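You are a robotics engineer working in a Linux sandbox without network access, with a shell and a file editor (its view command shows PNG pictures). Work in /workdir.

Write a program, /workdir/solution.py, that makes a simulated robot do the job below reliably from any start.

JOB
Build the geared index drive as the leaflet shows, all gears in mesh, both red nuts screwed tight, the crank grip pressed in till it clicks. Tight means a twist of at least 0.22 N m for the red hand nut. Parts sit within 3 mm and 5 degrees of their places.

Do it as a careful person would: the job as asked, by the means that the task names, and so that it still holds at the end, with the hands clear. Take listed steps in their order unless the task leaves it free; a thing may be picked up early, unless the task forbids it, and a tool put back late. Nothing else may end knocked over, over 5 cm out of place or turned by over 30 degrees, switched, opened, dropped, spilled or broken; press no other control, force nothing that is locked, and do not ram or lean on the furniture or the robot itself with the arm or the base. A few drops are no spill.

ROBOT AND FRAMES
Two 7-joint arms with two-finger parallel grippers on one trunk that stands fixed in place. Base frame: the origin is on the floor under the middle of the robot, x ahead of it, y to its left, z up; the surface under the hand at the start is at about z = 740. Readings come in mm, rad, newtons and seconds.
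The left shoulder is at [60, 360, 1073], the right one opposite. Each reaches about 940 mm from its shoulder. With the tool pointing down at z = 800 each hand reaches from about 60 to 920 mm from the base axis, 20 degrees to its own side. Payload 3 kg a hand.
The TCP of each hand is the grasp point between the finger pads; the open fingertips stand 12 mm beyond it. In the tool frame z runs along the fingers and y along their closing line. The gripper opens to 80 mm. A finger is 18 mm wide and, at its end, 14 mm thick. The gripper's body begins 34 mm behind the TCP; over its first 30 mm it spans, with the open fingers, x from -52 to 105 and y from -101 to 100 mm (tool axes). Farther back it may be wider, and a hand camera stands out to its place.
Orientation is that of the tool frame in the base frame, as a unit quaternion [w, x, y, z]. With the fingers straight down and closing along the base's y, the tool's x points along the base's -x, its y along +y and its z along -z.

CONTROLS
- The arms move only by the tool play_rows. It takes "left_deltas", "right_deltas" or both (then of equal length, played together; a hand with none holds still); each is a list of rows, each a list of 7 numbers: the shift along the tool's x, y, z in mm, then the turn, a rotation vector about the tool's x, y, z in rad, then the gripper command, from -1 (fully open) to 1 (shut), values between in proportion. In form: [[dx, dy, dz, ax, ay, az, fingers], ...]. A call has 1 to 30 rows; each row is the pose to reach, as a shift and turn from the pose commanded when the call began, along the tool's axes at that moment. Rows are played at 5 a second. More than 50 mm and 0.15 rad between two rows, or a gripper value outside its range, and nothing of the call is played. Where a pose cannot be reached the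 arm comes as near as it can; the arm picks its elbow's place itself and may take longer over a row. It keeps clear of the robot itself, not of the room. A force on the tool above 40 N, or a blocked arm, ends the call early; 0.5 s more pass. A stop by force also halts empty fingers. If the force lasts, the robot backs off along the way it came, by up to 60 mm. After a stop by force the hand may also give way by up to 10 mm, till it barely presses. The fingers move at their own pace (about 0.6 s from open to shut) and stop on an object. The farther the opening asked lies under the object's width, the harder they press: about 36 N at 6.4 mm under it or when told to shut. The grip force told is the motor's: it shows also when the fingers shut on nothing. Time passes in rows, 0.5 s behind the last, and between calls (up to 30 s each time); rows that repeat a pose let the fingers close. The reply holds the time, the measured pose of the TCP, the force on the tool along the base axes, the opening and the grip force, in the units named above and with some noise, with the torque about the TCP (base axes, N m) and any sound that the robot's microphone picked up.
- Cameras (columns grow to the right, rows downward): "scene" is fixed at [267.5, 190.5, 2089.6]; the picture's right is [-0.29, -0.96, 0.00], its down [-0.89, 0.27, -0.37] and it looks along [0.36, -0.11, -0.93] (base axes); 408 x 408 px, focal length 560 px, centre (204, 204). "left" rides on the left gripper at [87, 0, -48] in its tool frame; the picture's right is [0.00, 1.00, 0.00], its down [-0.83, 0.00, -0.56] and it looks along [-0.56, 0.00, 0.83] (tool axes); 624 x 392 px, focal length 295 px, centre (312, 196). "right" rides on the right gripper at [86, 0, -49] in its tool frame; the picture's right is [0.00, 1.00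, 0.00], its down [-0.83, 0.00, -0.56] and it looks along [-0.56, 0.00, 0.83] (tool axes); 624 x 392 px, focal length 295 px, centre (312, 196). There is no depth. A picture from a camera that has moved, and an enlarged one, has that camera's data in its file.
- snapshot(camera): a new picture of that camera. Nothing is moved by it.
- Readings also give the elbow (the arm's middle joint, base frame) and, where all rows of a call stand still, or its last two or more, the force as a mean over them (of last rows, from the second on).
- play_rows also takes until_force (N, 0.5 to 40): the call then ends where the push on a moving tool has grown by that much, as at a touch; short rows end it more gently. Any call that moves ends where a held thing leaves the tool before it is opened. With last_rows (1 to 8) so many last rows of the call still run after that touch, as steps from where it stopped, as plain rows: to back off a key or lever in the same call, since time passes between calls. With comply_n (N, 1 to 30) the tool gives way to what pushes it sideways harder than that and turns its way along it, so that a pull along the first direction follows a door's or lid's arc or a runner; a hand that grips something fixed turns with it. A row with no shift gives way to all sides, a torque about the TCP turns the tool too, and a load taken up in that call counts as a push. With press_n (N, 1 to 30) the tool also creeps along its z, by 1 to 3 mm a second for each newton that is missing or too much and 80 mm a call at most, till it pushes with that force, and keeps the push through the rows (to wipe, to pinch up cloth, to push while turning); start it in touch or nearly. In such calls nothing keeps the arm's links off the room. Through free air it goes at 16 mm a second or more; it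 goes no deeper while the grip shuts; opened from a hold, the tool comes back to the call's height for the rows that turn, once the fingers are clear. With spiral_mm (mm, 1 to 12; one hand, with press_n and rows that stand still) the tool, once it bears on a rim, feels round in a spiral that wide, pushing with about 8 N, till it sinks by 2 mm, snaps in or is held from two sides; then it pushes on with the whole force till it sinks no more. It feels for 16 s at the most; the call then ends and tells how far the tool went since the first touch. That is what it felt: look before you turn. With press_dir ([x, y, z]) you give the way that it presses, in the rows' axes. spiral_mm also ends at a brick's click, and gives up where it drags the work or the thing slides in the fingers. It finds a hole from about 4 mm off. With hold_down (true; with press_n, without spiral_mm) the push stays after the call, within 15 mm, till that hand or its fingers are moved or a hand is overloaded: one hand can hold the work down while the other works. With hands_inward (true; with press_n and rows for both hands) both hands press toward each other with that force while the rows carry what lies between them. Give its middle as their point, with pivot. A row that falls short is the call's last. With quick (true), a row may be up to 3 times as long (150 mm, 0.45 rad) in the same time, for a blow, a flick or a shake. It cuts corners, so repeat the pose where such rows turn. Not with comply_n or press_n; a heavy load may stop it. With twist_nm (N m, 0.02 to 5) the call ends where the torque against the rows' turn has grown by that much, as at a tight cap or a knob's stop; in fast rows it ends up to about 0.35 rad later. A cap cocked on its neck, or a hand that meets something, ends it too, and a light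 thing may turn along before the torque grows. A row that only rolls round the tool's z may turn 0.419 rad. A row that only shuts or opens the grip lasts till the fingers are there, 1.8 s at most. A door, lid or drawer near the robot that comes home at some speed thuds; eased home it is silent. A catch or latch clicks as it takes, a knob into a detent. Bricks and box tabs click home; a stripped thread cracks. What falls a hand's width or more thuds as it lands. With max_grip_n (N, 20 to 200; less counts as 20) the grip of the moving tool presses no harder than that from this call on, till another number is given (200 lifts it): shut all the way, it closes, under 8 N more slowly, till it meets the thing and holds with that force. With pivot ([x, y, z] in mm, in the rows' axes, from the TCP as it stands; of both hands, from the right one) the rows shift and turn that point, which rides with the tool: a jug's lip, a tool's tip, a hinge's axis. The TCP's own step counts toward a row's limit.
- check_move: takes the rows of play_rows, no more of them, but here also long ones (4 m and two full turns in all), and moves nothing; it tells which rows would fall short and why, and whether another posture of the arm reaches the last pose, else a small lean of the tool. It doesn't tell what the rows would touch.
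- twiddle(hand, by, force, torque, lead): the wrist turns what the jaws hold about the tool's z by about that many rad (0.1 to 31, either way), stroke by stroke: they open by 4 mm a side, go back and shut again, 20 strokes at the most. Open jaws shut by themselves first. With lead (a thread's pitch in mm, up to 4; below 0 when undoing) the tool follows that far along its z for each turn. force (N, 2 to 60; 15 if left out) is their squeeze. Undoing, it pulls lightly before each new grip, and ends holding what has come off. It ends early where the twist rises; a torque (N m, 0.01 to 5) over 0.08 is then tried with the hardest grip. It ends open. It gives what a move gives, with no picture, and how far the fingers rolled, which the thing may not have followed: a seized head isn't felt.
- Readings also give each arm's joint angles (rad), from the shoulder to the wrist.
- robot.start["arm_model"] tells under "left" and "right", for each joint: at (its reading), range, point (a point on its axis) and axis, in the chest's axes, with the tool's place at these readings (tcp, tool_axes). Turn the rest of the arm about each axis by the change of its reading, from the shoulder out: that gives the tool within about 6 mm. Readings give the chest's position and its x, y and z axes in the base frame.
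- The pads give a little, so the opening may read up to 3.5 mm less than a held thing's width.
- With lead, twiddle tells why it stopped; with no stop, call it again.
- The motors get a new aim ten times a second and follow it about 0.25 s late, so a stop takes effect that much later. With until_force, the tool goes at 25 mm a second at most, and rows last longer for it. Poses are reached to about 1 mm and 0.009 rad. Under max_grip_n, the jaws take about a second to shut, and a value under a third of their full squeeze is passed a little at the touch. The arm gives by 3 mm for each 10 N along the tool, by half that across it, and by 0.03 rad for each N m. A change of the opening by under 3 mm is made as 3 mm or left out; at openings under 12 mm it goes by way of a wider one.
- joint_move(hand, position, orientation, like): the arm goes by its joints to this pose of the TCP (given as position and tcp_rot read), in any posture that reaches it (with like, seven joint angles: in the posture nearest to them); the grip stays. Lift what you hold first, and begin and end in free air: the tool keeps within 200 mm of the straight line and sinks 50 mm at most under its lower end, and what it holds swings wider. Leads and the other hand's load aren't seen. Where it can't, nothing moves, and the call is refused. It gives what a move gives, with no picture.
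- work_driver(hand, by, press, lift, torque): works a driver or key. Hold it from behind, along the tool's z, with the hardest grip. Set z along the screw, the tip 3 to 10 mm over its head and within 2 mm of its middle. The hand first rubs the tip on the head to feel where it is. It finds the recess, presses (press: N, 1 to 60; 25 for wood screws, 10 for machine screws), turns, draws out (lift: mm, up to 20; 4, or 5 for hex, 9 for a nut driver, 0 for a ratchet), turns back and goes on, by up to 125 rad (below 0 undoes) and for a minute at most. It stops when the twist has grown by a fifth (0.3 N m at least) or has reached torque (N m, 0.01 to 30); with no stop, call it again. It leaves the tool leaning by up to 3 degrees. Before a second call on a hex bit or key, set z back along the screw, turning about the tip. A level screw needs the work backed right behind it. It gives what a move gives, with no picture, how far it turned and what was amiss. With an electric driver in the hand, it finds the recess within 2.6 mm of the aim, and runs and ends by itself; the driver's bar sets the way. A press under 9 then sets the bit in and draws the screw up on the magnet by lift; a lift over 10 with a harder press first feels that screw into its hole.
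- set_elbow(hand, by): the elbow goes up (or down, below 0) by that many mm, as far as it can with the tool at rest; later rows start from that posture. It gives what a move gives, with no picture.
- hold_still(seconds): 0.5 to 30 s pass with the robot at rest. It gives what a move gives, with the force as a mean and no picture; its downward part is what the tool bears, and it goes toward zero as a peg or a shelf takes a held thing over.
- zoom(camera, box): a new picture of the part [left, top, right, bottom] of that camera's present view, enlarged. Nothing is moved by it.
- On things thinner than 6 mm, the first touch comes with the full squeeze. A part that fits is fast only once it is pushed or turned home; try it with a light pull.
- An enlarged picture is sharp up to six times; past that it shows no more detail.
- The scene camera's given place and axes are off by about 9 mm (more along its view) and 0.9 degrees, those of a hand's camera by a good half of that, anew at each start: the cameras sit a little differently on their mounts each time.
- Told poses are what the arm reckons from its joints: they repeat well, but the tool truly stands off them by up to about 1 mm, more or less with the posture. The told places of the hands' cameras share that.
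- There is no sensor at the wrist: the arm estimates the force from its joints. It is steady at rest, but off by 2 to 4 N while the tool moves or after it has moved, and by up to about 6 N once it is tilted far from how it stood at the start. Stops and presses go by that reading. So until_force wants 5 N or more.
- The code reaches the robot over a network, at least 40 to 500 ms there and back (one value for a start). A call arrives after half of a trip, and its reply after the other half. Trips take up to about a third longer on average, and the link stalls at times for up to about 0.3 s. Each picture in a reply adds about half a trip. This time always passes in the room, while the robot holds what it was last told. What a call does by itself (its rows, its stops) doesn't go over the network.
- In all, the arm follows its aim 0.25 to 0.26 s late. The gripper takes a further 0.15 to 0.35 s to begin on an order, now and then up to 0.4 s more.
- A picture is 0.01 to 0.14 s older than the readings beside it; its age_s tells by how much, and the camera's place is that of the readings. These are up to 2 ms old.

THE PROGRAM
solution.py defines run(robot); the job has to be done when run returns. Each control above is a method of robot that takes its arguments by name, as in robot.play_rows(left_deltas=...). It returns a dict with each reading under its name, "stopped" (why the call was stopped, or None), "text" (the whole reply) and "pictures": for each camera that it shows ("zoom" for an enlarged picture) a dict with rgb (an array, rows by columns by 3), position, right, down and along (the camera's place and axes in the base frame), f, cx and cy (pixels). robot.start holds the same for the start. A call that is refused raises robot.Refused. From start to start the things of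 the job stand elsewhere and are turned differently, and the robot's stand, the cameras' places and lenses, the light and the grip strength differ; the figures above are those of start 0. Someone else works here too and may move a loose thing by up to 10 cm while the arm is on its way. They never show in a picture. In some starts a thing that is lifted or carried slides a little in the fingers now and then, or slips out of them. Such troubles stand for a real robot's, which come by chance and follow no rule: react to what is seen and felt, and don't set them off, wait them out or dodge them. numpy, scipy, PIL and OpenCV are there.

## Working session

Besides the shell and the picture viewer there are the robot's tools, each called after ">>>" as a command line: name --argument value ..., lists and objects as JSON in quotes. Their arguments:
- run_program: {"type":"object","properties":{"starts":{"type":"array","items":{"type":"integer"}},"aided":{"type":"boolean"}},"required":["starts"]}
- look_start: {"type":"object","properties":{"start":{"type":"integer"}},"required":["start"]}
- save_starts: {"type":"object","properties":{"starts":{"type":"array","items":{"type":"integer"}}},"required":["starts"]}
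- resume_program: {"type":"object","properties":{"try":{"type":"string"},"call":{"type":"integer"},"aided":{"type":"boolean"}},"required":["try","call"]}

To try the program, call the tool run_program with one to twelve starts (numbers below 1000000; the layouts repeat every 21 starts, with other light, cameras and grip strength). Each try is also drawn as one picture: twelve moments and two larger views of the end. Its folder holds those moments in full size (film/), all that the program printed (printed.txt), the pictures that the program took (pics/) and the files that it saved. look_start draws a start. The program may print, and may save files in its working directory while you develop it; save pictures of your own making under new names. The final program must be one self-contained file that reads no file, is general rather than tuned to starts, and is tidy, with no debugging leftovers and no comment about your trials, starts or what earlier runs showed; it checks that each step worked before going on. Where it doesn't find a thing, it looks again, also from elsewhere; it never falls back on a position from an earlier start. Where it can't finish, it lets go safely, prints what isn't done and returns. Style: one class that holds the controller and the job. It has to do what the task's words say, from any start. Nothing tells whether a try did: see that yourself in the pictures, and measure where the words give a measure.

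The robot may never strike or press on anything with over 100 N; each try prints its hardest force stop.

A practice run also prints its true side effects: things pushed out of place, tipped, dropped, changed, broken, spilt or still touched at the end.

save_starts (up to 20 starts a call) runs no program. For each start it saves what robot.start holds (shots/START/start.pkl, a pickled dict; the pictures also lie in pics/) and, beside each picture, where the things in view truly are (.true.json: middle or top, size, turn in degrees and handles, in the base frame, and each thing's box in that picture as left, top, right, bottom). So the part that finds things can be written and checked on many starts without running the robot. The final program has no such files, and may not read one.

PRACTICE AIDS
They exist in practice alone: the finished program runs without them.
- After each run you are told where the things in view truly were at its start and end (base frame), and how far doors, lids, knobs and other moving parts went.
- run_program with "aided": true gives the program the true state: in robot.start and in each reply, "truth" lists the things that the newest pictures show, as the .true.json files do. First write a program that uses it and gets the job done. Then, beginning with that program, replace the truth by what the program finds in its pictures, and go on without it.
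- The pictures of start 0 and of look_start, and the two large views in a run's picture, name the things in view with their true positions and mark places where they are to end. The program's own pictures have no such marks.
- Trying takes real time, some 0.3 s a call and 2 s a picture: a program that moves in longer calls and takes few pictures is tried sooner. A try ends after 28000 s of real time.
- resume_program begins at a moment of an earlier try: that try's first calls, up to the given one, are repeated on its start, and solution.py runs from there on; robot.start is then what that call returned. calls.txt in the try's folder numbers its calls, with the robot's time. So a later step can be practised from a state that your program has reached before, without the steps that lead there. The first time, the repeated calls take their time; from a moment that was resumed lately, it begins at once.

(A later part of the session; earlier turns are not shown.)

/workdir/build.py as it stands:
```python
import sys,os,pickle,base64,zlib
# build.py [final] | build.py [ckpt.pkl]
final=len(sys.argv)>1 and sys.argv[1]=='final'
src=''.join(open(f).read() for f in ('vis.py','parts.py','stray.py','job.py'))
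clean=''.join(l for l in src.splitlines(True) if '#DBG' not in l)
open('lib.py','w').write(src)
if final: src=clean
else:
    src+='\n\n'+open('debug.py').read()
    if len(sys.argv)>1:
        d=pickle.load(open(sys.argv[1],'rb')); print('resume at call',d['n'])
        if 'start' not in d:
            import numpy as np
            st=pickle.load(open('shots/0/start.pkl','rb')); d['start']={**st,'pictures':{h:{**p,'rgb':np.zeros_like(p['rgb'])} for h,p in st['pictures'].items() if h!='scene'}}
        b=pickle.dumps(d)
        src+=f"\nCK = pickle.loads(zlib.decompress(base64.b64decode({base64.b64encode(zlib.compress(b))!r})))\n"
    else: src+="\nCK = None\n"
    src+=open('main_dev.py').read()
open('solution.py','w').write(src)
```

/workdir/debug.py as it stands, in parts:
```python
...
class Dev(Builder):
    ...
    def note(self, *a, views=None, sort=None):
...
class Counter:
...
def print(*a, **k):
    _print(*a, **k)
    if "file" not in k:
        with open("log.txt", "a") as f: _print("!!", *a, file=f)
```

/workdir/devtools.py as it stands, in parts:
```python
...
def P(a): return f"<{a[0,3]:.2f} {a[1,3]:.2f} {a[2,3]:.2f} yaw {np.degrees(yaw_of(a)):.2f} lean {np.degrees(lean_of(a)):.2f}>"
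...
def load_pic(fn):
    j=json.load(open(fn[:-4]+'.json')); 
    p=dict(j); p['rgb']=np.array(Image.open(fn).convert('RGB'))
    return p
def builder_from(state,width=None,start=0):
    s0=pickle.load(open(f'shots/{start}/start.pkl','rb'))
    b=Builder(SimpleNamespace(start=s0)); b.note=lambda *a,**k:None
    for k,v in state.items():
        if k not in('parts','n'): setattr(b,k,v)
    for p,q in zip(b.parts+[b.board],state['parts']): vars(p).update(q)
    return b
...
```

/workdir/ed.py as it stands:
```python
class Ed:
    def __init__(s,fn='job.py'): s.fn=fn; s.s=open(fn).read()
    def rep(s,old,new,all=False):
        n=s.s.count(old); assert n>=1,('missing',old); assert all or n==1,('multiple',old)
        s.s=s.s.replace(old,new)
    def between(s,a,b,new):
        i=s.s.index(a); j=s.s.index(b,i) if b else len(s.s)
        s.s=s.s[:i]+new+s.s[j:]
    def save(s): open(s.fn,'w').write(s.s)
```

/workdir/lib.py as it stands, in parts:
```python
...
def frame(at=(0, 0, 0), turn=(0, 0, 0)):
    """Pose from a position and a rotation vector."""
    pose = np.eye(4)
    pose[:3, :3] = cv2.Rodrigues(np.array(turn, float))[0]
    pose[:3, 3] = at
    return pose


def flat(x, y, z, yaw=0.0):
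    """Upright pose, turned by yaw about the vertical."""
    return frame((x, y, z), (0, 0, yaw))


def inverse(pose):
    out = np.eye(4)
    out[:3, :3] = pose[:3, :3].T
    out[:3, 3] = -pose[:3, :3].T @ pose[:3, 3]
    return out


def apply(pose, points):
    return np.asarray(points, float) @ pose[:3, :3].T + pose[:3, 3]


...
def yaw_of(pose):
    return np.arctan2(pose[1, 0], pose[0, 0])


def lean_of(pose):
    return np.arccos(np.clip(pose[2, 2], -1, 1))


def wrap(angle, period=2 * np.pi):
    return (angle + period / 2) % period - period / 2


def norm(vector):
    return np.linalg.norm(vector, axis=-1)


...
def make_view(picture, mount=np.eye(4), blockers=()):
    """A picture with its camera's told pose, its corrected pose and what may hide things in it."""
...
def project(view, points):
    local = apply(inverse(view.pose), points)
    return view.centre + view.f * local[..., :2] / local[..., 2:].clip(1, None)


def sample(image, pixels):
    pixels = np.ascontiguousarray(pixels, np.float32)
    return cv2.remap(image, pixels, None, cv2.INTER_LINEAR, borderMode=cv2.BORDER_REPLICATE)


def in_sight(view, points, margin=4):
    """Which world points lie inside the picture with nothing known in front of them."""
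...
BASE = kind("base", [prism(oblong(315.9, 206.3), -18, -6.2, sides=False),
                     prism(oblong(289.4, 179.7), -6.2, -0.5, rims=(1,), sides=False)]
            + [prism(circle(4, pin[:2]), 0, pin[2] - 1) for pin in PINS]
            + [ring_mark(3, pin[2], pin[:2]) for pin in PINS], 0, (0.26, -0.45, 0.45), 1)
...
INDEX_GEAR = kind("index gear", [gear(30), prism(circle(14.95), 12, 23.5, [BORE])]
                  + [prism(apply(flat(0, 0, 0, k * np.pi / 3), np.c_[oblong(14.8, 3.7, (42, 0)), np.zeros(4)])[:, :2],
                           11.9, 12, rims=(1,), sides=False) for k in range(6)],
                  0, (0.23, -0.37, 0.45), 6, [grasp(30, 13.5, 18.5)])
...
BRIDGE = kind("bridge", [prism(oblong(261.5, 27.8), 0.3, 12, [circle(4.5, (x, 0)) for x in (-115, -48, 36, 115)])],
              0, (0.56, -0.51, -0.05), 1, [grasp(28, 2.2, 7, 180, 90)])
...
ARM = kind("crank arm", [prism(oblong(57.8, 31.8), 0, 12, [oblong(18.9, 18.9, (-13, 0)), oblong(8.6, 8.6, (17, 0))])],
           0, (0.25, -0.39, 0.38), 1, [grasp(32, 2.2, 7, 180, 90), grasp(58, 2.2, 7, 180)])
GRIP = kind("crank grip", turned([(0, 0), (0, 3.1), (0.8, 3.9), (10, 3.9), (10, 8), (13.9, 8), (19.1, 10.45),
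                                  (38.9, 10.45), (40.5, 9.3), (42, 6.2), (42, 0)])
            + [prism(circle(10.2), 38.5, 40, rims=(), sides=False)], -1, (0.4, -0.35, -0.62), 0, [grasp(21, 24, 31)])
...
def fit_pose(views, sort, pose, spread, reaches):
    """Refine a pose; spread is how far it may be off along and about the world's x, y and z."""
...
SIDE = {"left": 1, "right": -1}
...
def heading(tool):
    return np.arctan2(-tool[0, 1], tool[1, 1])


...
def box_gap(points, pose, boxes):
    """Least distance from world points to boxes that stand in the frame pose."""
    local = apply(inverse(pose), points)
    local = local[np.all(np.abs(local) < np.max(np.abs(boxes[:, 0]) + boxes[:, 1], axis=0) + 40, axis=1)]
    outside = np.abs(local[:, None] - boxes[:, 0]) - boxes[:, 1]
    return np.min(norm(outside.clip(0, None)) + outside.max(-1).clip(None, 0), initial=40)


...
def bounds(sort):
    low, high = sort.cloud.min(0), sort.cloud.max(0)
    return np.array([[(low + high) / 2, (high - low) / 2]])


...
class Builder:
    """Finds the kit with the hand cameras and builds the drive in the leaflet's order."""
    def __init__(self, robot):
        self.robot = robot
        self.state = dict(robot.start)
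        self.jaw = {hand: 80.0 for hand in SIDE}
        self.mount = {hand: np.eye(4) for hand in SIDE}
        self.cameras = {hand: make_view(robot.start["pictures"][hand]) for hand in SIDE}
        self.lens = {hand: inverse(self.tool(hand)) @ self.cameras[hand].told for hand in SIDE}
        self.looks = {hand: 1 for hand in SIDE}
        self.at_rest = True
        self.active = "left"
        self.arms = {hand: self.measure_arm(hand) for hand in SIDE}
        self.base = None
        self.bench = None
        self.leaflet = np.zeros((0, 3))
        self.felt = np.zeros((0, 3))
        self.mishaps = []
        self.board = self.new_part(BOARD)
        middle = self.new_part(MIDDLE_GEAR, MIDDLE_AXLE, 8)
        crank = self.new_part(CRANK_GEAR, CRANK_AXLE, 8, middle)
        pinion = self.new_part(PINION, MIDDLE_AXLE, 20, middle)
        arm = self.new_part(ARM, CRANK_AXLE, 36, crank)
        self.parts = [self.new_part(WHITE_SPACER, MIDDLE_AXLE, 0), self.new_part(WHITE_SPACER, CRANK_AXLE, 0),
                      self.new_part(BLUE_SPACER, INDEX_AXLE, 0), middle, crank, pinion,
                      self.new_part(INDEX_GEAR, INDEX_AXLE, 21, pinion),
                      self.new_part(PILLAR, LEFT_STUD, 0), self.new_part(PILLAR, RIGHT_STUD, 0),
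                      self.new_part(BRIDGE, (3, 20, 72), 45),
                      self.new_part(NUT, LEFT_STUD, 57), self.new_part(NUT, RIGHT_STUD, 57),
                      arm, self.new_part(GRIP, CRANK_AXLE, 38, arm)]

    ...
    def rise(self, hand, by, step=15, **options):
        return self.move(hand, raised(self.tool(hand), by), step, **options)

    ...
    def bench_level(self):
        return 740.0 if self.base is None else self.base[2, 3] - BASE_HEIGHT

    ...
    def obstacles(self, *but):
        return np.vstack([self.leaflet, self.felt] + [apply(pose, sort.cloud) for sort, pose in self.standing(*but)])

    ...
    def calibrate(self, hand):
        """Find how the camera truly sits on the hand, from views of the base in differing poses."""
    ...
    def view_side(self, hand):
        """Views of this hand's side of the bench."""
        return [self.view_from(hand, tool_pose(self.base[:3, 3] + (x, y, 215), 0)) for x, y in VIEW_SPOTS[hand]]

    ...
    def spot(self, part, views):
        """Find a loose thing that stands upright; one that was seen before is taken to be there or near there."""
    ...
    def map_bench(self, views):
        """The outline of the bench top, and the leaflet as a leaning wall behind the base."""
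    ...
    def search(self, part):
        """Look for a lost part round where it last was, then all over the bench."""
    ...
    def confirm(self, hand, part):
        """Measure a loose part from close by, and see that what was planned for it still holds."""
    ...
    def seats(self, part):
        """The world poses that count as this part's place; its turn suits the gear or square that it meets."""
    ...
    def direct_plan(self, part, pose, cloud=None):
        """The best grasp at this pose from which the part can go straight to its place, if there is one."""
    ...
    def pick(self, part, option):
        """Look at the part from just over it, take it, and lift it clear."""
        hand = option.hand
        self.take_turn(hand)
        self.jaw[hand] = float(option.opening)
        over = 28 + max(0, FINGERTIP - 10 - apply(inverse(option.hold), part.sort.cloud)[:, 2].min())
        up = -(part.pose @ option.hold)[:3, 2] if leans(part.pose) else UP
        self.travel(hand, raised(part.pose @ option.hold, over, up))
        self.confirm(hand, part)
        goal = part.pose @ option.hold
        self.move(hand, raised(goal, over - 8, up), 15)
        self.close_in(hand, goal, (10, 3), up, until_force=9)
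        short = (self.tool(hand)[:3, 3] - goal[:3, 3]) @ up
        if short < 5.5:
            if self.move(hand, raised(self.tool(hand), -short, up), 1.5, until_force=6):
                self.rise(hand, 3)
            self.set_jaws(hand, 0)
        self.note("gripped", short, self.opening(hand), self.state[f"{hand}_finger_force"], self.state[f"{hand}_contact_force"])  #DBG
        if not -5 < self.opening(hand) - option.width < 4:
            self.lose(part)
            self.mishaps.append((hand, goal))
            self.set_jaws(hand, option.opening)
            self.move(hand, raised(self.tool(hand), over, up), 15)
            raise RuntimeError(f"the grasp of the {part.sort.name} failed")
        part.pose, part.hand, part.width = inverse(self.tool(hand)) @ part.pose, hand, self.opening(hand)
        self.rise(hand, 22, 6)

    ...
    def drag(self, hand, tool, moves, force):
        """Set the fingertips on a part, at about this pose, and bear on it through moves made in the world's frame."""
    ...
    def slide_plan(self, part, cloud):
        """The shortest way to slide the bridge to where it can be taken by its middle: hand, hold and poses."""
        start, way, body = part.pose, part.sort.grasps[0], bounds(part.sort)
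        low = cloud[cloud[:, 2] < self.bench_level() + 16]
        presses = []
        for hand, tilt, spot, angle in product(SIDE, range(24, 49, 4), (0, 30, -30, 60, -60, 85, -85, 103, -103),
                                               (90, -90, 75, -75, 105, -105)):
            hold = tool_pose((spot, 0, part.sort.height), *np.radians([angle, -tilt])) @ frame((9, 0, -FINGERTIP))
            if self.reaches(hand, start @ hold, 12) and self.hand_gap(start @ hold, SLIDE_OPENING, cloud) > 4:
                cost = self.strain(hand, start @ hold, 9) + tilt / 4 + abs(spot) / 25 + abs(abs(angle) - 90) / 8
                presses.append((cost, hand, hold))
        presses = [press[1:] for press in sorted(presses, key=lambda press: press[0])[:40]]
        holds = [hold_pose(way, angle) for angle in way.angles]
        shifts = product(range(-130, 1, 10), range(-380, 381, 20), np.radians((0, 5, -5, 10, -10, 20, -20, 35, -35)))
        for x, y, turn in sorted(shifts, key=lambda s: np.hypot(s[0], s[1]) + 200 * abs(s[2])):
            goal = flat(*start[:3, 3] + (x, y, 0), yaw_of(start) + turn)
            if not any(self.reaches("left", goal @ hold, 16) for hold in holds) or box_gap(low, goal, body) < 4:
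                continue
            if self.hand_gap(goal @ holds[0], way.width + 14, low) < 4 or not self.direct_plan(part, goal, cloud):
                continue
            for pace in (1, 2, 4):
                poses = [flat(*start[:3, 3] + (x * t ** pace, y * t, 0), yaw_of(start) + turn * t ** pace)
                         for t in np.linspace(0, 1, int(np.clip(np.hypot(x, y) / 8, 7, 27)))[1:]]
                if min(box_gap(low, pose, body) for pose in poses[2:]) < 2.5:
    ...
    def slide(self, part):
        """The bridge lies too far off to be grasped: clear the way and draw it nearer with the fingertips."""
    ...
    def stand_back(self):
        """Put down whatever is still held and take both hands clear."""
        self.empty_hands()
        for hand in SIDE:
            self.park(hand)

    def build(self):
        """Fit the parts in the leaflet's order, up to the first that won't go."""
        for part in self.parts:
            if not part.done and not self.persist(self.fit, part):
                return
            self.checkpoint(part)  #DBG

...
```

View /tmp/m2.png

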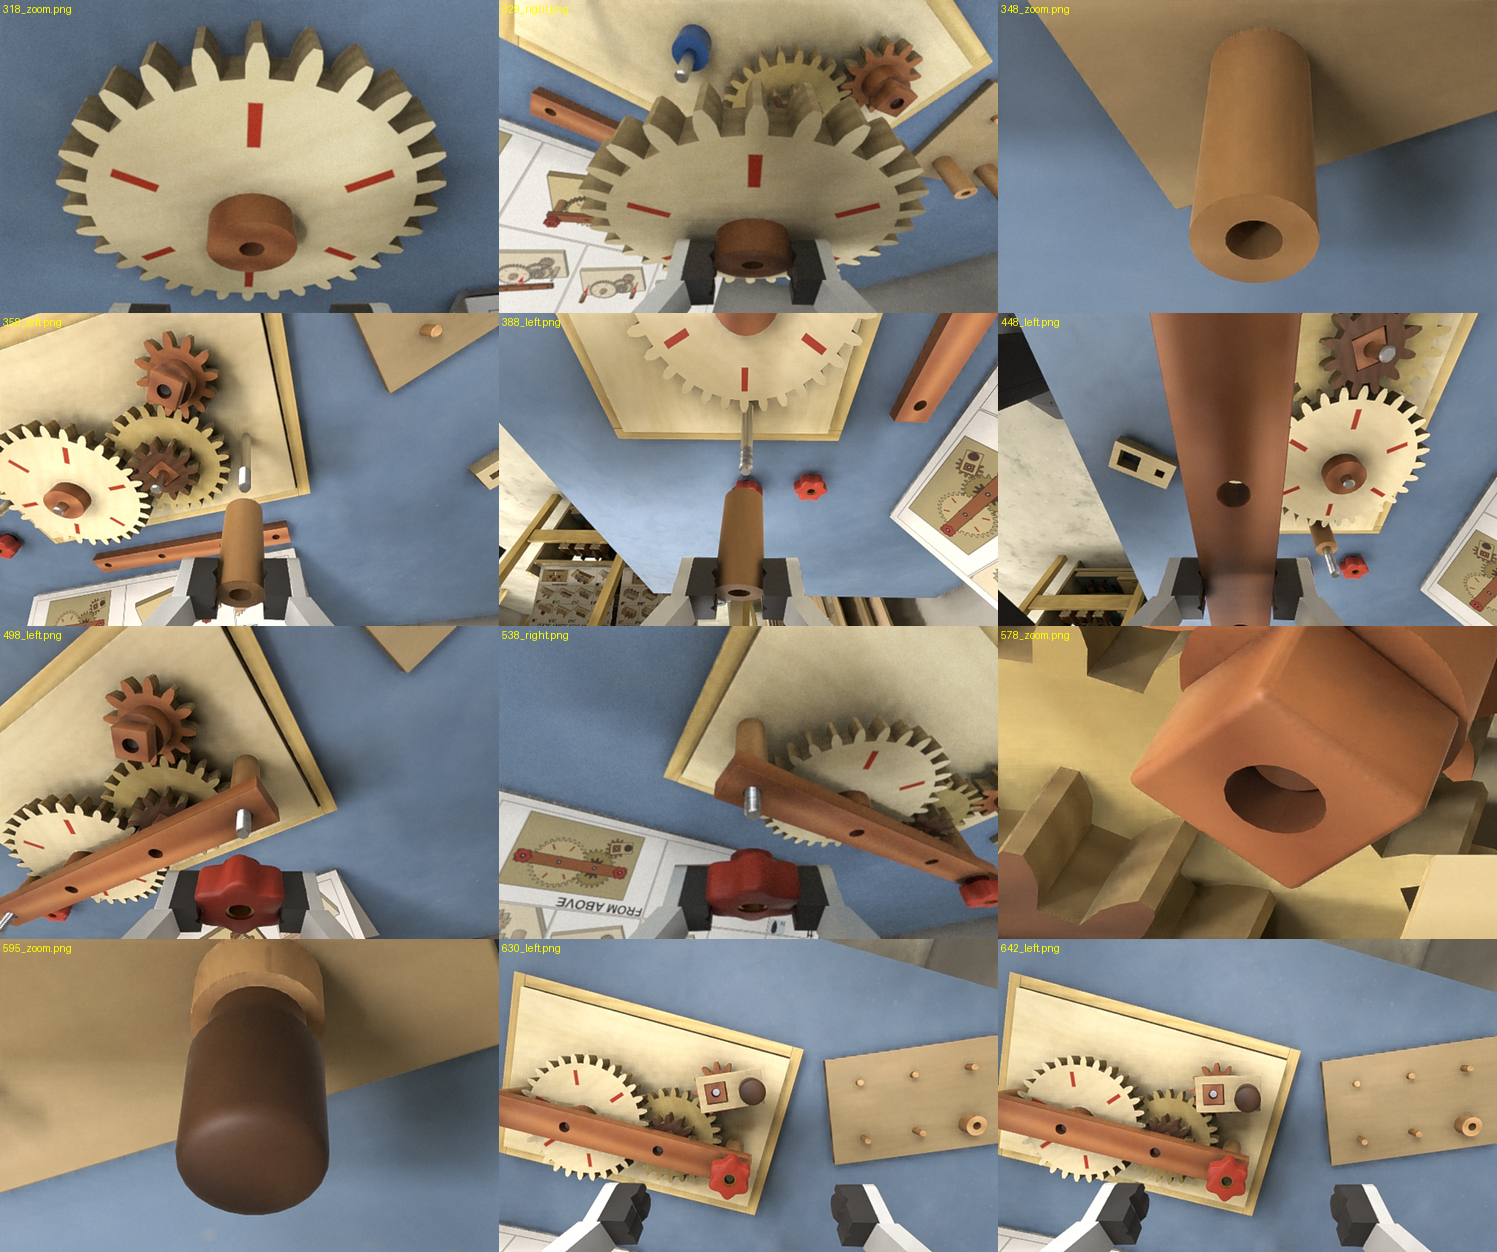

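```bash
cd /workdir && cat > t44.py <<'E'
from devtools import *
import sys,glob
R=sys.argv[1]
base=flat(730,70,758,-np.pi/2)
for f in sorted(glob.glob(R+'/pics/*.png'),key=lambda f:int(f.split('/')[-1].split('_')[0])):
    n=int(f.split('/')[-1].split('_')[0])
    if n<int(sys.argv[2]) or 'scene' in f: continue
    v=make_view(load_pic(f)); v.blockers=[]
    c=apply(base,(39,20,33))
    if in_sight(v,apply(base@flat(39,20,21),INDEX_GEAR.cloud)).mean()<0.45: continue
    best=(0,None)
    for dx in (-5,0,5):
      for dy in (-5,0,5):
        for a in (0,4,8):
            pose,share=fit_pose([v],INDEX_GEAR,base@flat(39+dx,20+dy,21,np.radians(a)),(5,5,4,0.005,0.005,.05),(4,3,2,1))
            if share>best[0]: best=share,pose
    if best[1] is None: continue
    pose=best[1]
    ang=np.radians(np.arange(0,360,.5)); red=0
    for r in (38,42,46):
        pts=apply(flat(*pose[:3,3],-np.pi/2),np.c_[r*np.cos(ang),r*np.sin(ang),np.full(len(ang),12)])
        col=sample(v.image,project(v,pts)); ok=in_sight(v,pts)
        red=red+ok*((col[:,0]>2.0*col[:,1])&(col[:,0]>120))
    # short runs only
    from scipy.ndimage import label
    lab,k=label(red>=2); a=[np.degrees(ang[lab==i].mean())%60 for i in range(1,k+1) if 5<(lab==i).sum()<16]
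    print(f.split('/')[-1],round(best[0],2),'teeth',round(np.degrees(wrap(yaw_of(inverse(base)@pose),INDEX_GEAR.pitch)),1),np.round(a,1),flush=True)
E
python t44.py runs/036_start4219 335; sed -n 485,570p runs/036_start4219/calls.txt | awk '{printf "%s:%s ", $1,$4}'
```

```text
485:hold_still 486:snapshot 487:zoom 488:play_rows 489:hold_still 490:zoom 491:play_rows 492:play_rows 493:play_rows 494:play_rows 495:play_rows 496:play_rows 497:play_rows 498:play_rows 499:play_rows 500:play_rows 501:play_rows 502:play_rows 503:twiddle 504:twiddle 505:twiddle 506:play_rows 507:play_rows 508:hold_still 509:zoom 510:play_rows 511:play_rows 512:hold_still 513:zoom 514:play_rows 515:play_rows 516:play_rows 517:play_rows 518:play_rows 519:play_rows 520:play_rows 521:play_rows 522:hold_still 523:zoom 524:play_rows 525:hold_still 526:zoom 527:play_rows 528:play_rows 529:play_rows 530:play_rows 531:play_rows 532:play_rows 533:play_rows 534:play_rows 535:play_rows 536:hold_still 537:zoom 538:play_rows 539:hold_still 540:zoom 541:play_rows 542:play_rows 543:play_rows 544:play_rows 545:play_rows 546:play_rows 547:play_rows 548:play_rows 549:hold_still 550:zoom 551:play_rows 552:hold_still 553:zoom 554:play_rows 555:play_rows 556:play_rows 557:play_rows 558:play_rows 559:play_rows 560:play_rows 561:play_rows 562:play_rows 563:play_rows 564:play_rows 565:play_rows 566:play_rows 567:play_rows 568:play_rows 569:play_rows 570:play_rows Traceback (most recent call last):
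  File "/workdir/t44.py", line 22, in <module>
    col=sample(v.image,project(v,pts)); ok=in_sight(v,pts)
  File "/workdir/lib.py", line 185, in sample
    return cv2.remap(image, pixels, None, cv2.INTER_LINEAR, borderMode=cv2.BORDER_REPLICATE)
           ~~~~~~~~~^^^^^^^^^^^^^^^^^^^^^^^^^^^^^^^^^^^^^^^^^^^^^^^^^^^^^^^^^^^^^^^^^^^^^^^^
cv2.error: OpenCV(4.12.0) /io/opencv/modules/imgproc/src/imgwarp.cpp:1821: error: (-215:Assertion failed) ((map1.type() == CV_32FC2 || map1.type() == CV_16SC2) && map2.empty()) || (map1.type() == CV_32FC1 && map2.type() == CV_32FC1) in function 'remap'
```

```bash
cd /workdir && sed -i 's/col=sample(v.image,project(v,pts));/col=sample(v.image,project(v,pts)[None].astype(np.float32))[0];/' t44.py && python t44.py runs/036_start4219 335
```

```text
344_zoom.png 0.96 teeth -2.4 [58.  57.8 57.5 57.5 58. ]
358_left.png 0.87 teeth -1.9 [57.8 57.8 58.3]
448_left.png 0.52 teeth -1.9 [57.8 57.8 58.  58.3 58.8 58.2]
453_zoom.png 0.3 teeth -2.0 [57.2]
454_zoom.png 0.31 teeth -2.0 [57.2]
464_zoom.png 0.4 teeth -1.6 [57.]
498_left.png 0.35 teeth -0.5 [59.5]
538_right.png 0.59 teeth -2.4 []
630_left.png 0.44 teeth -0.8 [46.8 47.2 47.8]
642_left.png 0.47 teeth -0.8 [46.8 47.2 47.8]
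```

```bash
cd /workdir && cat > t45.py <<'E'
from devtools import *
import time,sys
ck=sys.argv[1]
d=pickle.load(open(ck,'rb')); d.pop('start'); b=builder_from(d)
p=b.parts[9]
for q in b.parts[10:]: 
    if q.sort is ARM: q.pose=flat(600,-200,740,0)
for x,y,yaw in ((838,272,-71.3),(841,272,-71.3),(844,272,-71.3),(847,272,-71.3),(841,262,-71.3),(844,255,-71.3),(850,262,-76),(852,275,-80)):
    p.pose=flat(x,y,b.bench_level(),np.radians(yaw)); t=time.time()
    dp=b.direct_plan(p,p.pose)
    print(x,y,yaw,'gap',round(box_gap(apply(b.base,BASE.cloud),p.pose,bounds(BRIDGE)),1),'direct' if dp else 'no',end=' ')
    if not dp:
        plan=b.slide_plan(p,b.obstacles(p))
        if plan:
            hand,hold,poses=plan; e=poses[-1]
            print(hand,'shift',(e-p.pose)[:2,3].round(),'turn',round(np.degrees(yaw_of(e))-yaw),'spot',hold[0,3].round(),'tilt',round(180-np.degrees(lean_of(hold))),end=' ')
        else: print('NOSLIDE',end=' ')
    print(f'{time.time()-t:.0f}s',flush=True)
E
(python t45.py runs/029_start136/ck09.pkl > o1.txt &  python t45.py runs/029_start135/ck09.pkl > o2.txt; wait); cat o1.txt; echo; cat o2.txt; nproc
```

```text
838 272 -71.3 gap 4.4 direct 0s
841 272 -71.3 gap 7.2 direct 0s
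844 272 -71.3 gap 10.0 direct 0s
847 272 -71.3 gap 12.9 no left shift [-10.  20.] turn 0 spot -0.0 tilt 24 0s
841 262 -71.3 gap 4.0 direct 0s
844 255 -71.3 gap 4.6 no left shift [-10.  20.] turn 5 spot -0.0 tilt 24 1s
850 262 -76 gap 10.1 no left shift [-10.  40.] turn 0 spot -0.0 tilt 24 1s
852 275 -80 gap 12.2 no left shift [-10.  60.] turn 0 spot -0.0 tilt 24 0s

838 272 -71.3 gap 9.2 direct 0s
841 272 -71.3 gap 12.0 direct 0s
844 272 -71.3 gap 14.8 direct 0s
847 272 -71.3 gap 17.7 no left shift [-10.   0.] turn 0 spot -0.0 tilt 24 0s
841 262 -71.3 gap 8.8 direct 0s
844 255 -71.3 gap 9.4 no left shift [-10.  20.] turn 0 spot -0.0 tilt 24 0s
850 262 -76 gap 14.9 no left shift [-10.  40.] turn 0 spot -0.0 tilt 24 0s
852 275 -80 gap 16.9 no left shift [-20.  40.] turn 0 spot -0.0 tilt 24 0s
2
```

```bash
cd /workdir && python - <<'E'
from devtools import *
d=pickle.load(open('runs/029_start136/ck09.pkl','rb')); d.pop('start'); b=builder_from(d)
for n in (534,541,544,550,564,570,584,590):
    try: v=make_view(load_pic(f'runs/036_start4214/pics/{n}_zoom.png'))
    except Exception as e: print(n,'-'); continue
    t=v.told@inverse(b.lens['left']); tip=t@frame((-9,0,12))
    print(n,'tip',tip[:3,3].round(1),'heading',round(np.degrees(heading(t)),1))
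E
```

```text
534 tip [872.4 200.1 792.7] heading 179.6
541 tip [798.9 374.8 835.7] heading -160.5
544 tip [835.7 270.3 791.8] heading -160.9
550 tip [834.6 270.7 836.9] heading -156.6
564 tip [834.9 271.2 792.1] heading -161.3
570 tip [835.3 270.1 836.2] heading -156.5
584 tip [834.3 270.9 791.2] heading -161.2
590 tip [834.9 271.1 836.1] heading -156.2
```

```bash
cd /workdir && cp lib.py lib_old.py && python - <<'E'
from ed import Ed
e=Ed('job.py')
e.rep('''        self.mishaps = []
''','''        self.mishaps = []
        self.slid_from = []
''')
e.rep('''        """The shortest way to slide the bridge to where it can be taken by its middle: hand, hold and poses."""
''','''        """The shortest way to slide the bridge to where it can be taken by its middle: hand, hold and poses.

        The fingertips can turn it only as it slides, and a slide that leaves it where it was calls for a longer one.
        """
''')
e.rep('''        for x, y, turn in sorted(shifts, key=lambda s: np.hypot(s[0], s[1]) + 200 * abs(s[2])):
''','''        least = 10 + 25 * sum(norm((pose - start)[:2, 3]) < 8 for pose in self.slid_from)
        shifts = [(x, y, turn) for x, y, turn in shifts if np.hypot(x, y) >= max(least, 400 * abs(turn))]
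        for x, y, turn in sorted(shifts, key=lambda s: np.hypot(s[0], s[1]) + 200 * abs(s[2])):
''')
e.rep('''        self.confirm(hand, part)
        pose = self.drag(''','''        self.confirm(hand, part)
        self.slid_from.append(part.pose)
        pose = self.drag(''')
e.save()
E
diff job_v8.py job.py; python build.py >/dev/null; cp final_v2.py solution.py
cat > t46.py <<'E'
from devtools import *
import lib_old,time,sys
rng=np.random.default_rng(int(sys.argv[1]))
def show(plan,p):
    if not plan: return 'NOSLIDE'
    hand,hold,poses=plan; e=poses[-1]
    return f"{hand} {(e-p.pose)[:2,3].round()} t{np.degrees(wrap(yaw_of(e)-yaw_of(p.pose))):.0f} s{hold[0,3]:.0f}"
for k in range(int(sys.argv[2])):
    s=rng.integers(126,137)
    d=pickle.load(open(f'runs/029_start{s}/ck09.pkl','rb')); d.pop('start'); b=builder_from(d); p=b.parts[9]
    loose=[q for q in b.loose(p) if q.sort is not GRIP]
    cloud=b.obstacles(p,*loose)
    while True:
        if k%2: p.pose=flat(rng.uniform(855,900),rng.uniform(15,170),b.bench_level(),np.radians(rng.uniform(-100,-80)))
        else: p.pose=flat(rng.uniform(832,860),rng.uniform(235,310),b.bench_level(),np.radians(rng.uniform(-85,-64)))
        if box_gap(cloud[cloud[:,2]<b.bench_level()+16],p.pose,bounds(BRIDGE))>-0.5 and not b.direct_plan(p,p.pose,cloud): break
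    t=time.time(); old=show(lib_old.Builder.slide_plan(b,p,cloud),p); new=show(b.slide_plan(p,cloud),p)
    out=[]
    if k%2==0:
        for n in (1,2,4):
            b.slid_from=[p.pose]*n; out.append(show(b.slide_plan(p,cloud),p))
    print(s,P(p.pose),'|',old,'|','same' if new==old else new,'|',out,f'{time.time()-t:.0f}s',flush=True)
E
(timeout 520 python t46.py 1 30 > o1.txt &  timeout 520 python t46.py 2 30 > o2.txt; wait); cat o1.txt o2.txt | sed 's/ lean 0.00//'
```

```text
173a174
>         self.slid_from = []
1021c1022,1025
<         """The shortest way to slide the bridge to where it can be taken by its middle: hand, hold and poses."""
---
>         """The shortest way to slide the bridge to where it can be taken by its middle: hand, hold and poses.
> 
>         The fingertips can turn it only as it slides, and a slide that leaves it where it was calls for a longer one.
>         """
1033a1038,1039
>         least = 10 + 25 * sum(norm((pose - start)[:2, 3]) < 8 for pose in self.slid_from)
>         shifts = [(x, y, turn) for x, y, turn in shifts if np.hypot(x, y) >= max(least, 400 * abs(turn))]
1067a1074
>         self.slid_from.append(part.pose)
131 <858.61 245.81 740.56 yaw -65.08> | left [-20.  40.] t0 s-0 | same | ['left [-20.  40.] t0 s-0', 'left [-20.  60.] t0 s-0', 'left [-50. 100.] t0 s-0'] 2s
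131 <869.03 80.62 740.56 yaw -83.45> | left [-30. 220.] t5 s-60 | same | [] 1s
128 <847.39 237.07 740.40 yaw -69.18> | left [-10.  40.] t0 s-0 | same | ['left [-10.  40.] t0 s-0', 'left [-10.  60.] t0 s-0', 'left [-10. 120.] t0 s-0'] 2s
130 <879.22 66.11 739.89 yaw -84.23> | left [-40. 240.] t5 s-103 | same | [] 1s
127 <844.70 245.05 739.87 yaw -76.53> | left [-10.  40.] t5 s-0 | same | ['left [-10.  40.] t5 s-0', 'left [-10.  60.] t0 s-0', 'left [-10. 120.] t0 s-0'] 2s
129 <864.16 55.66 740.08 yaw -84.99> | left [-30. 240.] t10 s-60 | same | [] 1s
126 <852.29 275.59 739.98 yaw -79.19> | left [-20.  20.] t5 s-0 | left [-20.  40.] t5 s-0 | ['left [-20.  40.] t5 s-0', 'left [-20.  60.] t0 s-0', 'left [-50. 100.] t0 s-0'] 2s
129 <862.23 165.34 740.08 yaw -89.68> | left [-30. 120.] t20 s-0 | left [-20. 180.] t5 s-0 | [] 1s
129 <849.46 293.25 740.08 yaw -72.13> | left [-10.   0.] t0 s-0 | same | ['left [-10.  40.] t0 s-0', 'left [-10.  60.] t0 s-0', 'left [-50. 100.] t0 s-0'] 2s
127 <896.28 21.14 739.87 yaw -89.43> | left [-60. 340.] t10 s-103 | same | [] 2s
135 <848.60 254.51 738.50 yaw -67.36> | left [-20.  20.] t0 s-0 | same | ['left [-10.  40.] t0 s-0', 'left [-10.  60.] t0 s-0', 'left [-50. 100.] t0 s-0'] 2s
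131 <877.93 94.19 740.56 yaw -84.94> | left [-40. 200.] t10 s-103 | same | [] 1s
126 <854.95 286.25 739.98 yaw -68.47> | left [-20.   0.] t0 s-0 | same | ['left [-30.  20.] t0 s-0', 'left [-20.  60.] t0 s-0', 'left [-50. 100.] t0 s-0'] 2s
127 <863.62 139.37 739.87 yaw -96.17> | left [-30. 160.] t35 s-0 | left [-30. 280.] t20 s-0 | [] 9s
131 <855.95 299.60 740.56 yaw -66.59> | left [-20.   0.] t0 s-0 | same | ['left [-30.  20.] t0 s-0', 'left [-20.  60.] t0 s-0', 'left [-50. 100.] t0 s-0'] 2s
126 <876.24 57.48 739.98 yaw -99.86> | left [-40. 260.] t20 s-30 | same | [] 1s
135 <852.16 297.67 738.50 yaw -79.08> | left [-20.  20.] t0 s-0 | same | ['left [-20.  40.] t0 s-0', 'left [-10.  60.] t0 s-0', 'left [-50. 100.] t0 s-0'] 2s
133 <864.68 114.10 739.81 yaw -83.90> | left [-30. 180.] t10 s-30 | same | [] 1s
136 <850.86 303.93 740.00 yaw -67.64> | left [-20.   0.] t0 s-0 | same | ['left [-30.  20.] t0 s-0', 'left [-10.  60.] t0 s-0', 'left [-50. 100.] t10 s-0'] 2s
136 <894.85 117.36 740.00 yaw -95.09> | left [-60. 180.] t20 s-85 | same | [] 1s
133 <855.11 247.34 739.81 yaw -77.12> | left [-20.  40.] t5 s-0 | same | ['left [-20.  40.] t5 s-0', 'left [-20.  60.] t0 s-0', 'left [-20. 120.] t0 s-0'] 2s
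134 <869.25 122.16 740.52 yaw -96.43> | left [-30. 180.] t20 s-85 | same | [] 1s
132 <852.31 284.04 740.05 yaw -75.94> | left [-20.  20.] t0 s-0 | same | ['left [-20.  40.] t0 s-0', 'left [-10.  60.] t0 s-0', 'left [-50. 100.] t0 s-0'] 2s
130 <894.03 112.98 739.89 yaw -83.79> | left [-60. 180.] t10 s-103 | same | [] 1s
128 <847.22 249.72 740.40 yaw -64.08> | left [-10.  20.] t0 s-0 | same | ['left [-10.  40.] t0 s-0', 'left [-10.  60.] t0 s-0', 'left [-50. 100.] t0 s-0'] 2s
129 <865.94 54.81 740.08 yaw -98.54> | left [-30. 340.] t35 s-60 | same | [] 16s
135 <853.37 287.34 738.50 yaw -82.30> | left [-20.  20.] t5 s-0 | left [-20.  40.] t5 s-0 | ['left [-20.  40.] t5 s-0', 'left [-20.  60.] t0 s-0', 'left [-50. 100.] t0 s-0'] 2s
128 <871.93 80.24 740.40 yaw -86.70> | left [-40. 200.] t20 s-103 | same | [] 1s
132 <848.42 297.98 740.05 yaw -69.74> | left [-10.   0.] t0 s-0 | same | ['left [-30.  20.] t0 s-0', 'left [-10.  60.] t0 s-0', 'left [-50. 100.] t0 s-0'] 2s
131 <871.43 84.50 740.56 yaw -92.65> | left [-30. 240.] t10 s-103 | same | [] 1s
135 <848.80 289.64 738.50 yaw -81.05> | left [-10.   0.] t0 s-0 | same | ['left [-10.  40.] t0 s-0', 'left [-10.  60.] t0 s-0', 'left [-50. 100.] t0 s-0'] 2s
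128 <857.48 57.62 740.40 yaw -86.85> | left [-20. 240.] t10 s-60 | same | [] 1s
129 <851.13 264.37 740.08 yaw -81.07> | left [-10.  60.] t0 s-0 | same | ['left [-10.  60.] t0 s-0', 'left [-10.  60.] t0 s-0', 'left [-10. 120.] t0 s-0'] 2s
132 <870.57 94.22 740.05 yaw -82.18> | left [-30. 220.] t0 s-60 | same | [] 1s
135 <851.43 243.04 738.50 yaw -82.80> | left [-20.  40.] t10 s-0 | left [-10.  80.] t0 s-0 | ['left [-10.  80.] t0 s-0', 'left [-10.  80.] t0 s-0', 'left [-10. 120.] t0 s-0'] 2s
134 <864.09 152.09 740.52 yaw -86.40> | left [-30. 140.] t10 s-0 | same | [] 1s
131 <850.04 265.49 740.56 yaw -74.15> | left [-10.  40.] t0 s-0 | same | ['left [-10.  40.] t0 s-0', 'left [-10.  60.] t0 s-0', 'left [-50. 100.] t0 s-0'] 2s
135 <881.70 148.63 738.50 yaw -91.24> | left [-40. 180.] t5 s-60 | same | [] 1s
131 <849.18 297.20 740.56 yaw -74.54> | left [-10.   0.] t0 s-0 | same | ['left [-10.  40.] t0 s-0', 'left [-10.  60.] t0 s-0', 'left [-50. 100.] t0 s-0'] 2s
135 <886.16 67.55 738.50 yaw -89.54> | left [-50. 200.] t20 s-103 | same | [] 1s
126 <853.44 265.54 739.98 yaw -80.88> | left [-20.  40.] t5 s-0 | same | ['left [-20.  40.] t5 s-0', 'left [-20.  60.] t5 s-0', 'left [-20. 120.] t0 s-0'] 2s
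128 <862.73 43.09 740.40 yaw -87.92> | left [-30. 240.] t20 s-85 | same | [] 1s
127 <848.09 281.30 739.87 yaw -74.36> | left [-10.   0.] t0 s-0 | same | ['left [-10.  40.] t0 s-0', 'left [-10.  60.] t0 s-0', 'left [-50. 100.] t0 s-0'] 2s
127 <898.41 50.13 739.87 yaw -86.22> | left [-60. 280.] t5 s-103 | same | [] 1s
136 <853.97 235.96 740.00 yaw -78.77> | left [-20.  60.] t5 s-0 | same | ['left [-20.  60.] t5 s-0', 'left [-20.  60.] t5 s-0', 'left [-20. 120.] t0 s-0'] 3s
132 <857.59 167.19 740.05 yaw -91.08> | left [-20. 120.] t20 s-0 | left [-20. 160.] t10 s-0 | [] 1s
128 <846.66 235.51 740.40 yaw -81.89> | left [-10.  40.] t10 s-0 | left [-10.  60.] t5 s-0 | ['left [-10.  60.] t5 s-0', 'left [-10.  60.] t5 s-0', 'left [-10. 120.] t0 s-0'] 3s
129 <864.44 83.28 740.08 yaw -93.95> | left [-30. 220.] t20 s-30 | same | [] 2s
128 <853.58 239.80 740.40 yaw -81.12> | left [-20.  40.] t10 s-0 | left [-20.  60.] t5 s-0 | ['left [-20.  60.] t5 s-0', 'left [-20.  60.] t5 s-0', 'left [-20. 120.] t0 s-0'] 2s
132 <875.55 118.65 740.05 yaw -81.93> | left [-40. 160.] t10 s-60 | same | [] 1s
136 <854.23 238.95 740.00 yaw -64.49> | left [-20.  40.] t0 s-0 | same | ['left [-20.  40.] t0 s-0', 'left [-20.  60.] t0 s-0', 'left [-20. 120.] t0 s-0'] 2s
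135 <882.66 28.35 738.50 yaw -94.90> | left [-50. 280.] t20 s-85 | same | [] 1s
126 <855.07 276.01 739.98 yaw -68.36> | left [-20.   0.] t0 s-0 | same | ['left [-30.  20.] t0 s-0', 'left [-20.  60.] t0 s-0', 'left [-50. 100.] t0 s-0'] 2s
132 <873.27 166.04 740.05 yaw -87.90> | left [-40. 120.] t20 s-30 | left [-40. 160.] t10 s-30 | [] 1s
126 <851.98 249.44 739.98 yaw -73.48> | left [-20.  40.] t5 s-0 | same | ['left [-20.  40.] t5 s-0', 'left [-20.  60.] t0 s-0', 'left [-10. 120.] t0 s-0'] 2s
136 <868.02 31.35 740.00 yaw -99.94> | left [-30. 360.] t35 s-85 | same | [] 3s
126 <850.79 250.38 739.98 yaw -79.59> | left [-10.  60.] t0 s-0 | same | ['left [-10.  60.] t0 s-0', 'left [-10.  60.] t0 s-0', 'left [-10. 120.] t0 s-0'] 3s
135 <875.95 141.83 738.50 yaw -97.65> | left [-40. 140.] t20 s-60 | same | [] 1s
127 <858.43 253.35 739.87 yaw -71.54> | left [-20.  40.] t0 s-0 | same | ['left [-20.  40.] t0 s-0', 'left [-20.  60.] t0 s-0', 'left [-20. 120.] t0 s-0'] 2s
136 <871.20 123.09 740.00 yaw -98.26> | left [-30. 200.] t20 s-85 | same | [] 2s
```

```bash
cd /workdir && sed -n 1136,1257p final_v2.py; cat main_one.py; sed -n 505,530p runs/036_start4214/calls.txt
```

```text
    def screened(self, views, but=None):
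        """Tell the views what is known to stand in them, other than the thing looked for."""
        for view in views:
            view.blockers = [(view.fingers, view.tool)] + [(sort.solids, pose) for sort, pose in self.standing(but)]
            view.blockers += [(p.sort.solids, view.tool @ p.pose) for p in self.parts if p.hand and p is not but]
        return views

    def find_base(self):
        """First rough pose of the base, before the cameras are calibrated."""
        level = self.bench_level() + BASE_HEIGHT
        for x, y, z, yaw in ((560, 100, 300, 0), (480, 250, 360, 0), (480, -50, 360, 0), (620, 100, 360, -0.6)):
            self.take_turn("left")
            self.travel("left", tool_pose((x, y, level + z), yaw))
            views = self.screened([self.look("left")])
            fits = [self.fit_base_roughly(views, pose @ flat(0, 0, 0, turn))
                    for pose in candidates(views[0], BASE, level) for turn in (0, np.pi)]
            pose, share = max(fits, key=lambda fit: fit[1], default=(None, 0))
            if share > 0.7:
                self.base = flat(*pose[:2, 3], level, yaw_of(pose))
                return
        raise RuntimeError("the base wasn't found")

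    @staticmethod
    def fit_base_roughly(views, pose):
        """Fit the rim to the bench top's border first, which nothing else resembles, then all edges."""
        view = views[0]
        wood = cv2.GaussianBlur(200 * np.float32(~is_bench(bench_tones(view))), (0, 0), 1.5)
        border = SimpleNamespace(**{**vars(view), "image": np.dstack([wood] * 3)})
        rim = SimpleNamespace(solids=BASE.solids[:1], middle=np.zeros(3))
        pose, _ = fit_pose([border], rim, pose, (15, 15, 10, 0.015, 0.015, 0.05), (30, 20, 12, 8, 5))
        return fit_pose(views, BASE, pose, (3, 3, 3, 0.015, 0.015, 0.01), (5, 3, 2, 2))

    def calibrate(self, hand):
        """Find how the camera truly sits on the hand, from views of the base in differing poses."""
        self.take_turn(hand)
        aim = apply(self.base, (0, 0, 20)) - [0, 20 * (1 - SIDE[hand]), 0]
        views, seen = [], []
        for yaw, tilt in ((0, 0), (0, 22), (60, -10), (-75, 0), (-150, -28), (-150, 0), (-30, -20), (30, 10)):
            tool = tool_pose((0, 0, 0), np.radians(SIDE[hand] * yaw), np.radians(tilt))
            camera = tool @ self.lens[hand]
            self.travel(hand, self.pulled_in(hand, frame(aim - 250 * camera[:3, 2] - camera[:3, 3]) @ tool))
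            view = self.screened([self.look(hand)], BASE)[0]
            pose, share = self.fit_base_roughly([view], self.base)
            if share > 0.7:
                views.append(view)
                seen.append(inverse(view.pose) @ pose)
            if len(views) == 6:
                break
        if len(views) < 4:
            raise RuntimeError(f"the {hand} camera couldn't be calibrated")
        self.base[2, 3] = self.feel_base(hand)
        corners = np.array(list(product((-100, 100), (-50, 50), (0, 50))))

        def misses(x):
            mount, base = frame(x[:3], x[3:6] / 100), self.base @ flat(*x[6:8], 0, x[8] / 100)
            return np.ravel([apply(view.told @ mount @ pose, corners) - apply(base, corners)
                             for view, pose in zip(views, seen)])

        fit = least_squares(misses, np.zeros(9), loss="soft_l1", f_scale=0.5)
        if np.median(np.abs(fit.fun)) > 1:
            raise RuntimeError(f"the {hand} camera's views don't agree")
        self.mount[hand] = frame(fit.x[:3], fit.x[3:6] / 100)
        self.base = self.base @ flat(*fit.x[6:8], 0, fit.x[8] / 100)
        for view in views:
            view.pose = view.told @ self.mount[hand]
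        return views

    def feel_base(self, hand):
        """The height of the base's top, by a light touch."""
        self.jaw[hand] = SLIDE_OPENING
        self.travel(hand, tool_pose(apply(self.base, (60, -62, FINGERTIP + 22)), yaw_of(self.base) + np.pi / 2))
        if not self.rise(hand, -40, 2, until_force=6):
            raise RuntimeError("the base wasn't felt")
        level = self.tool(hand)[2, 3] - FINGERTIP
        self.rise(hand, 25, 8)
        return level

    def view_from(self, hand, tool):
        """A whole view from this pose, or from as near it as the arm's reach and the leaflet allow."""
        self.take_turn(hand)
        self.jaw[hand] = 80.0
        tool = self.pulled_in(hand, tool)
        for _ in range(15):
            if box_gap(self.leaflet, tool, hand_boxes(80)) < 20:
                tool = frame((-10, 0, 0)) @ tool
        self.travel(hand, tool)
        return self.look(hand)

    def view_of(self, hand, at, distance, yaw, tilt=0.0):
        """A whole view with a world point in its middle."""
        tool = tool_pose((0, 0, 0), yaw, tilt)
        camera = tool @ self.lens[hand] @ self.mount[hand]
        return self.view_from(hand, frame(at - distance * camera[:3, 2] - camera[:3, 3]) @ tool)

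    def view_side(self, hand):
        """Views of this hand's side of the bench."""
        return [self.view_from(hand, tool_pose(self.base[:3, 3] + (x, y, 215), 0)) for x, y in VIEW_SPOTS[hand]]

    def survey(self):
        """Calibrate both cameras and find the bench top, the leaflet and every part."""
        self.find_base()
        views = self.calibrate("right")[:1] + self.view_side("right")
        views += self.calibrate("left")[:1] + self.view_side("left")
        for part in self.parts + [self.board]:
            self.spot(part, views)
        self.map_bench(views)
        for part in self.parts:
            if part.pose is not None and self.behind_leaflet(part.pose[:3, 3]):
                part.pose = None

    def ground(self, at):
        """The height of what lies under a spot: the base, the peg board or the bench top."""
        for sort, pose, top in ((BASE, self.base, 0), (BOARD, self.board.pose, BOARD_HEIGHT)):
            if pose is not None and np.all(np.abs(apply(inverse(pose), at)[:2]) < sort.face.outline.max(0)):
                return pose[2, 3] + top
        return self.bench_level()

    def behind_leaflet(self, at):
        at, wall = apply(inverse(self.base), at), apply(inverse(self.base), self.leaflet)
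        wall = wall[np.abs(wall[:, 0] - at[0]) < 8]
        return len(wall) > 0 and at[1] > wall[:, 1].min()

def run(robot):
    b = begin(robot)
    try:
        k = sum(p.done for p in b.parts)
        b.recover(1)
        b.persist(b.fit, b.parts[k])
        b.stand_back()
    except Exception:
        print(traceback.format_exc())
505 916.4 s snapshot
506 919.8 s play_rows
507 921.0 s hold_still
508 921.1 s snapshot
509 956.8 s play_rows
510 958.3 s play_rows
511 959.5 s hold_still
512 959.7 s zoom
513 961.4 s play_rows
514 963.7 s play_rows
515 966.3 s play_rows
516 968.5 s play_rows
517 969.7 s hold_still
518 969.9 s zoom
519 974.2 s play_rows
520 975.5 s hold_still
521 975.6 s snapshot
522 980.6 s play_rows
523 981.9 s hold_still
524 982.0 s snapshot
525 985.4 s play_rows
526 986.6 s hold_still
527 986.7 s snapshot
528 1022.4 s play_rows
529 1023.9 s play_rows
530 1025.2 s hold_still
```

```bash
cd /workdir && cat > main_dev.py <<'E'
def run(robot):
    r = Counter(robot)
    st = dict(CK["start"]); st.update({k: v for k, v in robot.start.items() if k != "pictures"})
    lens0 = Builder(SimpleNamespace(start=CK["start"])).lens
    st["pictures"] = {h: robot.snapshot(camera=h)["pictures"][h] for h in SIDE}
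    st["arm_model"] = CK["start"]["arm_model"]
    r.start = st
    b = Dev(r)
    b.arms = CK["arms"]
    try:
        b.base = flat(730, 70, 758, -np.pi / 2)
        for p in b.parts[:9]:
            p.pose = inverse(b.base) @ b.seats(p)[0]; p.fitted = p.done = True
        b.rise("left", 60)
        views = b.calibrate("right")[:1] + b.view_side("right")
        views += b.calibrate("left")[:1] + b.view_side("left")
        for part in b.parts[9:] + [b.board]:
            b.spot(part, views)
        b.map_bench(views)
        b.save("ck09")
        for _ in range(2):
            p = b.parts[9]
            b.note("bridge at", p.pose, bool(b.direct_plan(p, p.pose)), box_gap(apply(b.base, BASE.cloud), p.pose, bounds(BRIDGE)))
            b.slide(p)
            if p.pose is None: b.search(p)
            b.note("bridge now at", p.pose, bool(b.direct_plan(p, p.pose)))
            break
        b.build()
        b.stand_back()
    except Exception:
        print(traceback.format_exc())
E
python build.py runs/029_start136/ck09.pkl && python - <<'E'
import pickle,glob,numpy as np
for f in sorted(glob.glob('/workdir/runs/029*/ck09.pkl')):
    d=pickle.load(open(f,'rb')); print(f[-18:],d['arms']['left'].shoulder.round(),d['start']['chest position'])
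E
```

```text
resume at call 363
_start126/ck09.pkl [  60.  360. 1073.] [-0.0, -0.1, 1073.1]
_start127/ck09.pkl [  60.  360. 1073.] [-0.1, 0.1, 1073.1]
_start128/ck09.pkl [  60.  360. 1073.] [-0.1, 0.0, 1072.9]
_start129/ck09.pkl [  60.  360. 1073.] [0.0, 0.3, 1073.1]
_start130/ck09.pkl [  60.  360. 1073.] [0.1, -0.1, 1072.9]
_start131/ck09.pkl [  60.  360. 1073.] [0.1, -0.0, 1072.9]
_start132/ck09.pkl [  60.  360. 1073.] [0.0, -0.1, 1073.2]
_start133/ck09.pkl [  60.  360. 1073.] [-0.1, -0.0, 1072.9]
_start134/ck09.pkl [  60.  360. 1073.] [0.1, -0.0, 1072.8]
_start135/ck09.pkl [  60.  360. 1073.] [0.1, -0.1, 1073.1]
_start136/ck09.pkl [  60.  360. 1073.] [-0.0, 0.1, 1073.1]
```

```bash
cd /workdir && sed -i 's/^    b.arms = CK\["arms"\]/    b.arms = CK["arms"]; r.start = CK["start"]; b.call("hold_still", seconds=0.5)/; /lens0/d' main_dev.py && python build.py runs/029_start136/ck09.pkl
```

```text
resume at call 363
```

>>> resume_program --try "036_start4214" --call 527

```text
start 4214: the program ran to its end; ended at 1861 s after 309 calls; force stops 0; side effects: none; picture: runs/037_start4214/film.png
truly, at the start (base frame, mm): short white spacer middle [601.0, 286.0, 753.0], turned -75.0 degrees; short white spacer middle [586.0, 344.0, 753.0], turned -75.0 degrees; tall blue spacer middle [571.0, 402.0, 759.0], turned -75.0 degrees; middle gear middle [648.0, -172.0, 752.0], turned -76.0 degrees; crank gear middle [834.0, 286.0, 760.0], turned -52.0 degrees; walnut pinion middle [652.0, -324.0, 746.0], turned -68.0 degrees; marked index gear middle [785.0, -314.0, 752.0], turned -97.0 degrees; beech pillar middle [664.0, 302.0, 771.0], turned -75.0 degrees; beech pillar middle [649.0, 360.0, 771.0], turned -75.0 degrees; cherry bridge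 middle [874.0, 96.0, 746.0], turned -90.0 degrees; crank arm middle [810.0, 408.0, 746.0], turned -127.0 degrees; red hand nut middle [792.0, -113.0, 749.0], turned -91.0 degrees; red hand nut middle [875.0, -202.0, 749.0], turned -66.0 degrees; crank grip middle [634.0, 418.0, 771.0], turned -75.0 degrees; peg board middle [617.0, 355.0, 751.0], turned -75.0 degrees; drive base middle [730.0, 70.0, 785.0], turned -90.0 degrees
truly, at the end (base frame, mm): middle gear middle [750.0, 114.0, 778.0], turned 90.0 degrees; crank gear middle [687.0, 150.0, 786.0], turned -77.0 degrees; walnut pinion middle [750.0, 113.0, 784.0], turned 0.0 degrees; marked index gear middle [749.0, 30.0, 791.0], turned -84.0 degrees; beech pillar middle [750.0, 181.0, 780.0], turned -81.0 degrees; beech pillar middle [750.0, -48.0, 780.0], turned -138.0 degrees; cherry bridge middle [750.0, 67.0, 809.0], turned -90.0 degrees; crank arm middle [684.0, 163.0, 800.0], turned 103.0 degrees; red hand nut middle [750.0, -49.0, 824.0], turned -176.0 degrees; red hand nut middle [750.0, 181.0, 824.0], turned -57.0 degrees; crank grip middle [680.0, 181.0, 816.0], turned -92.0 degrees; peg board middle [617.0, 355.0, 751.0], turned -75.0 degrees
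Trouble: the nut slipped out of the fingers
```

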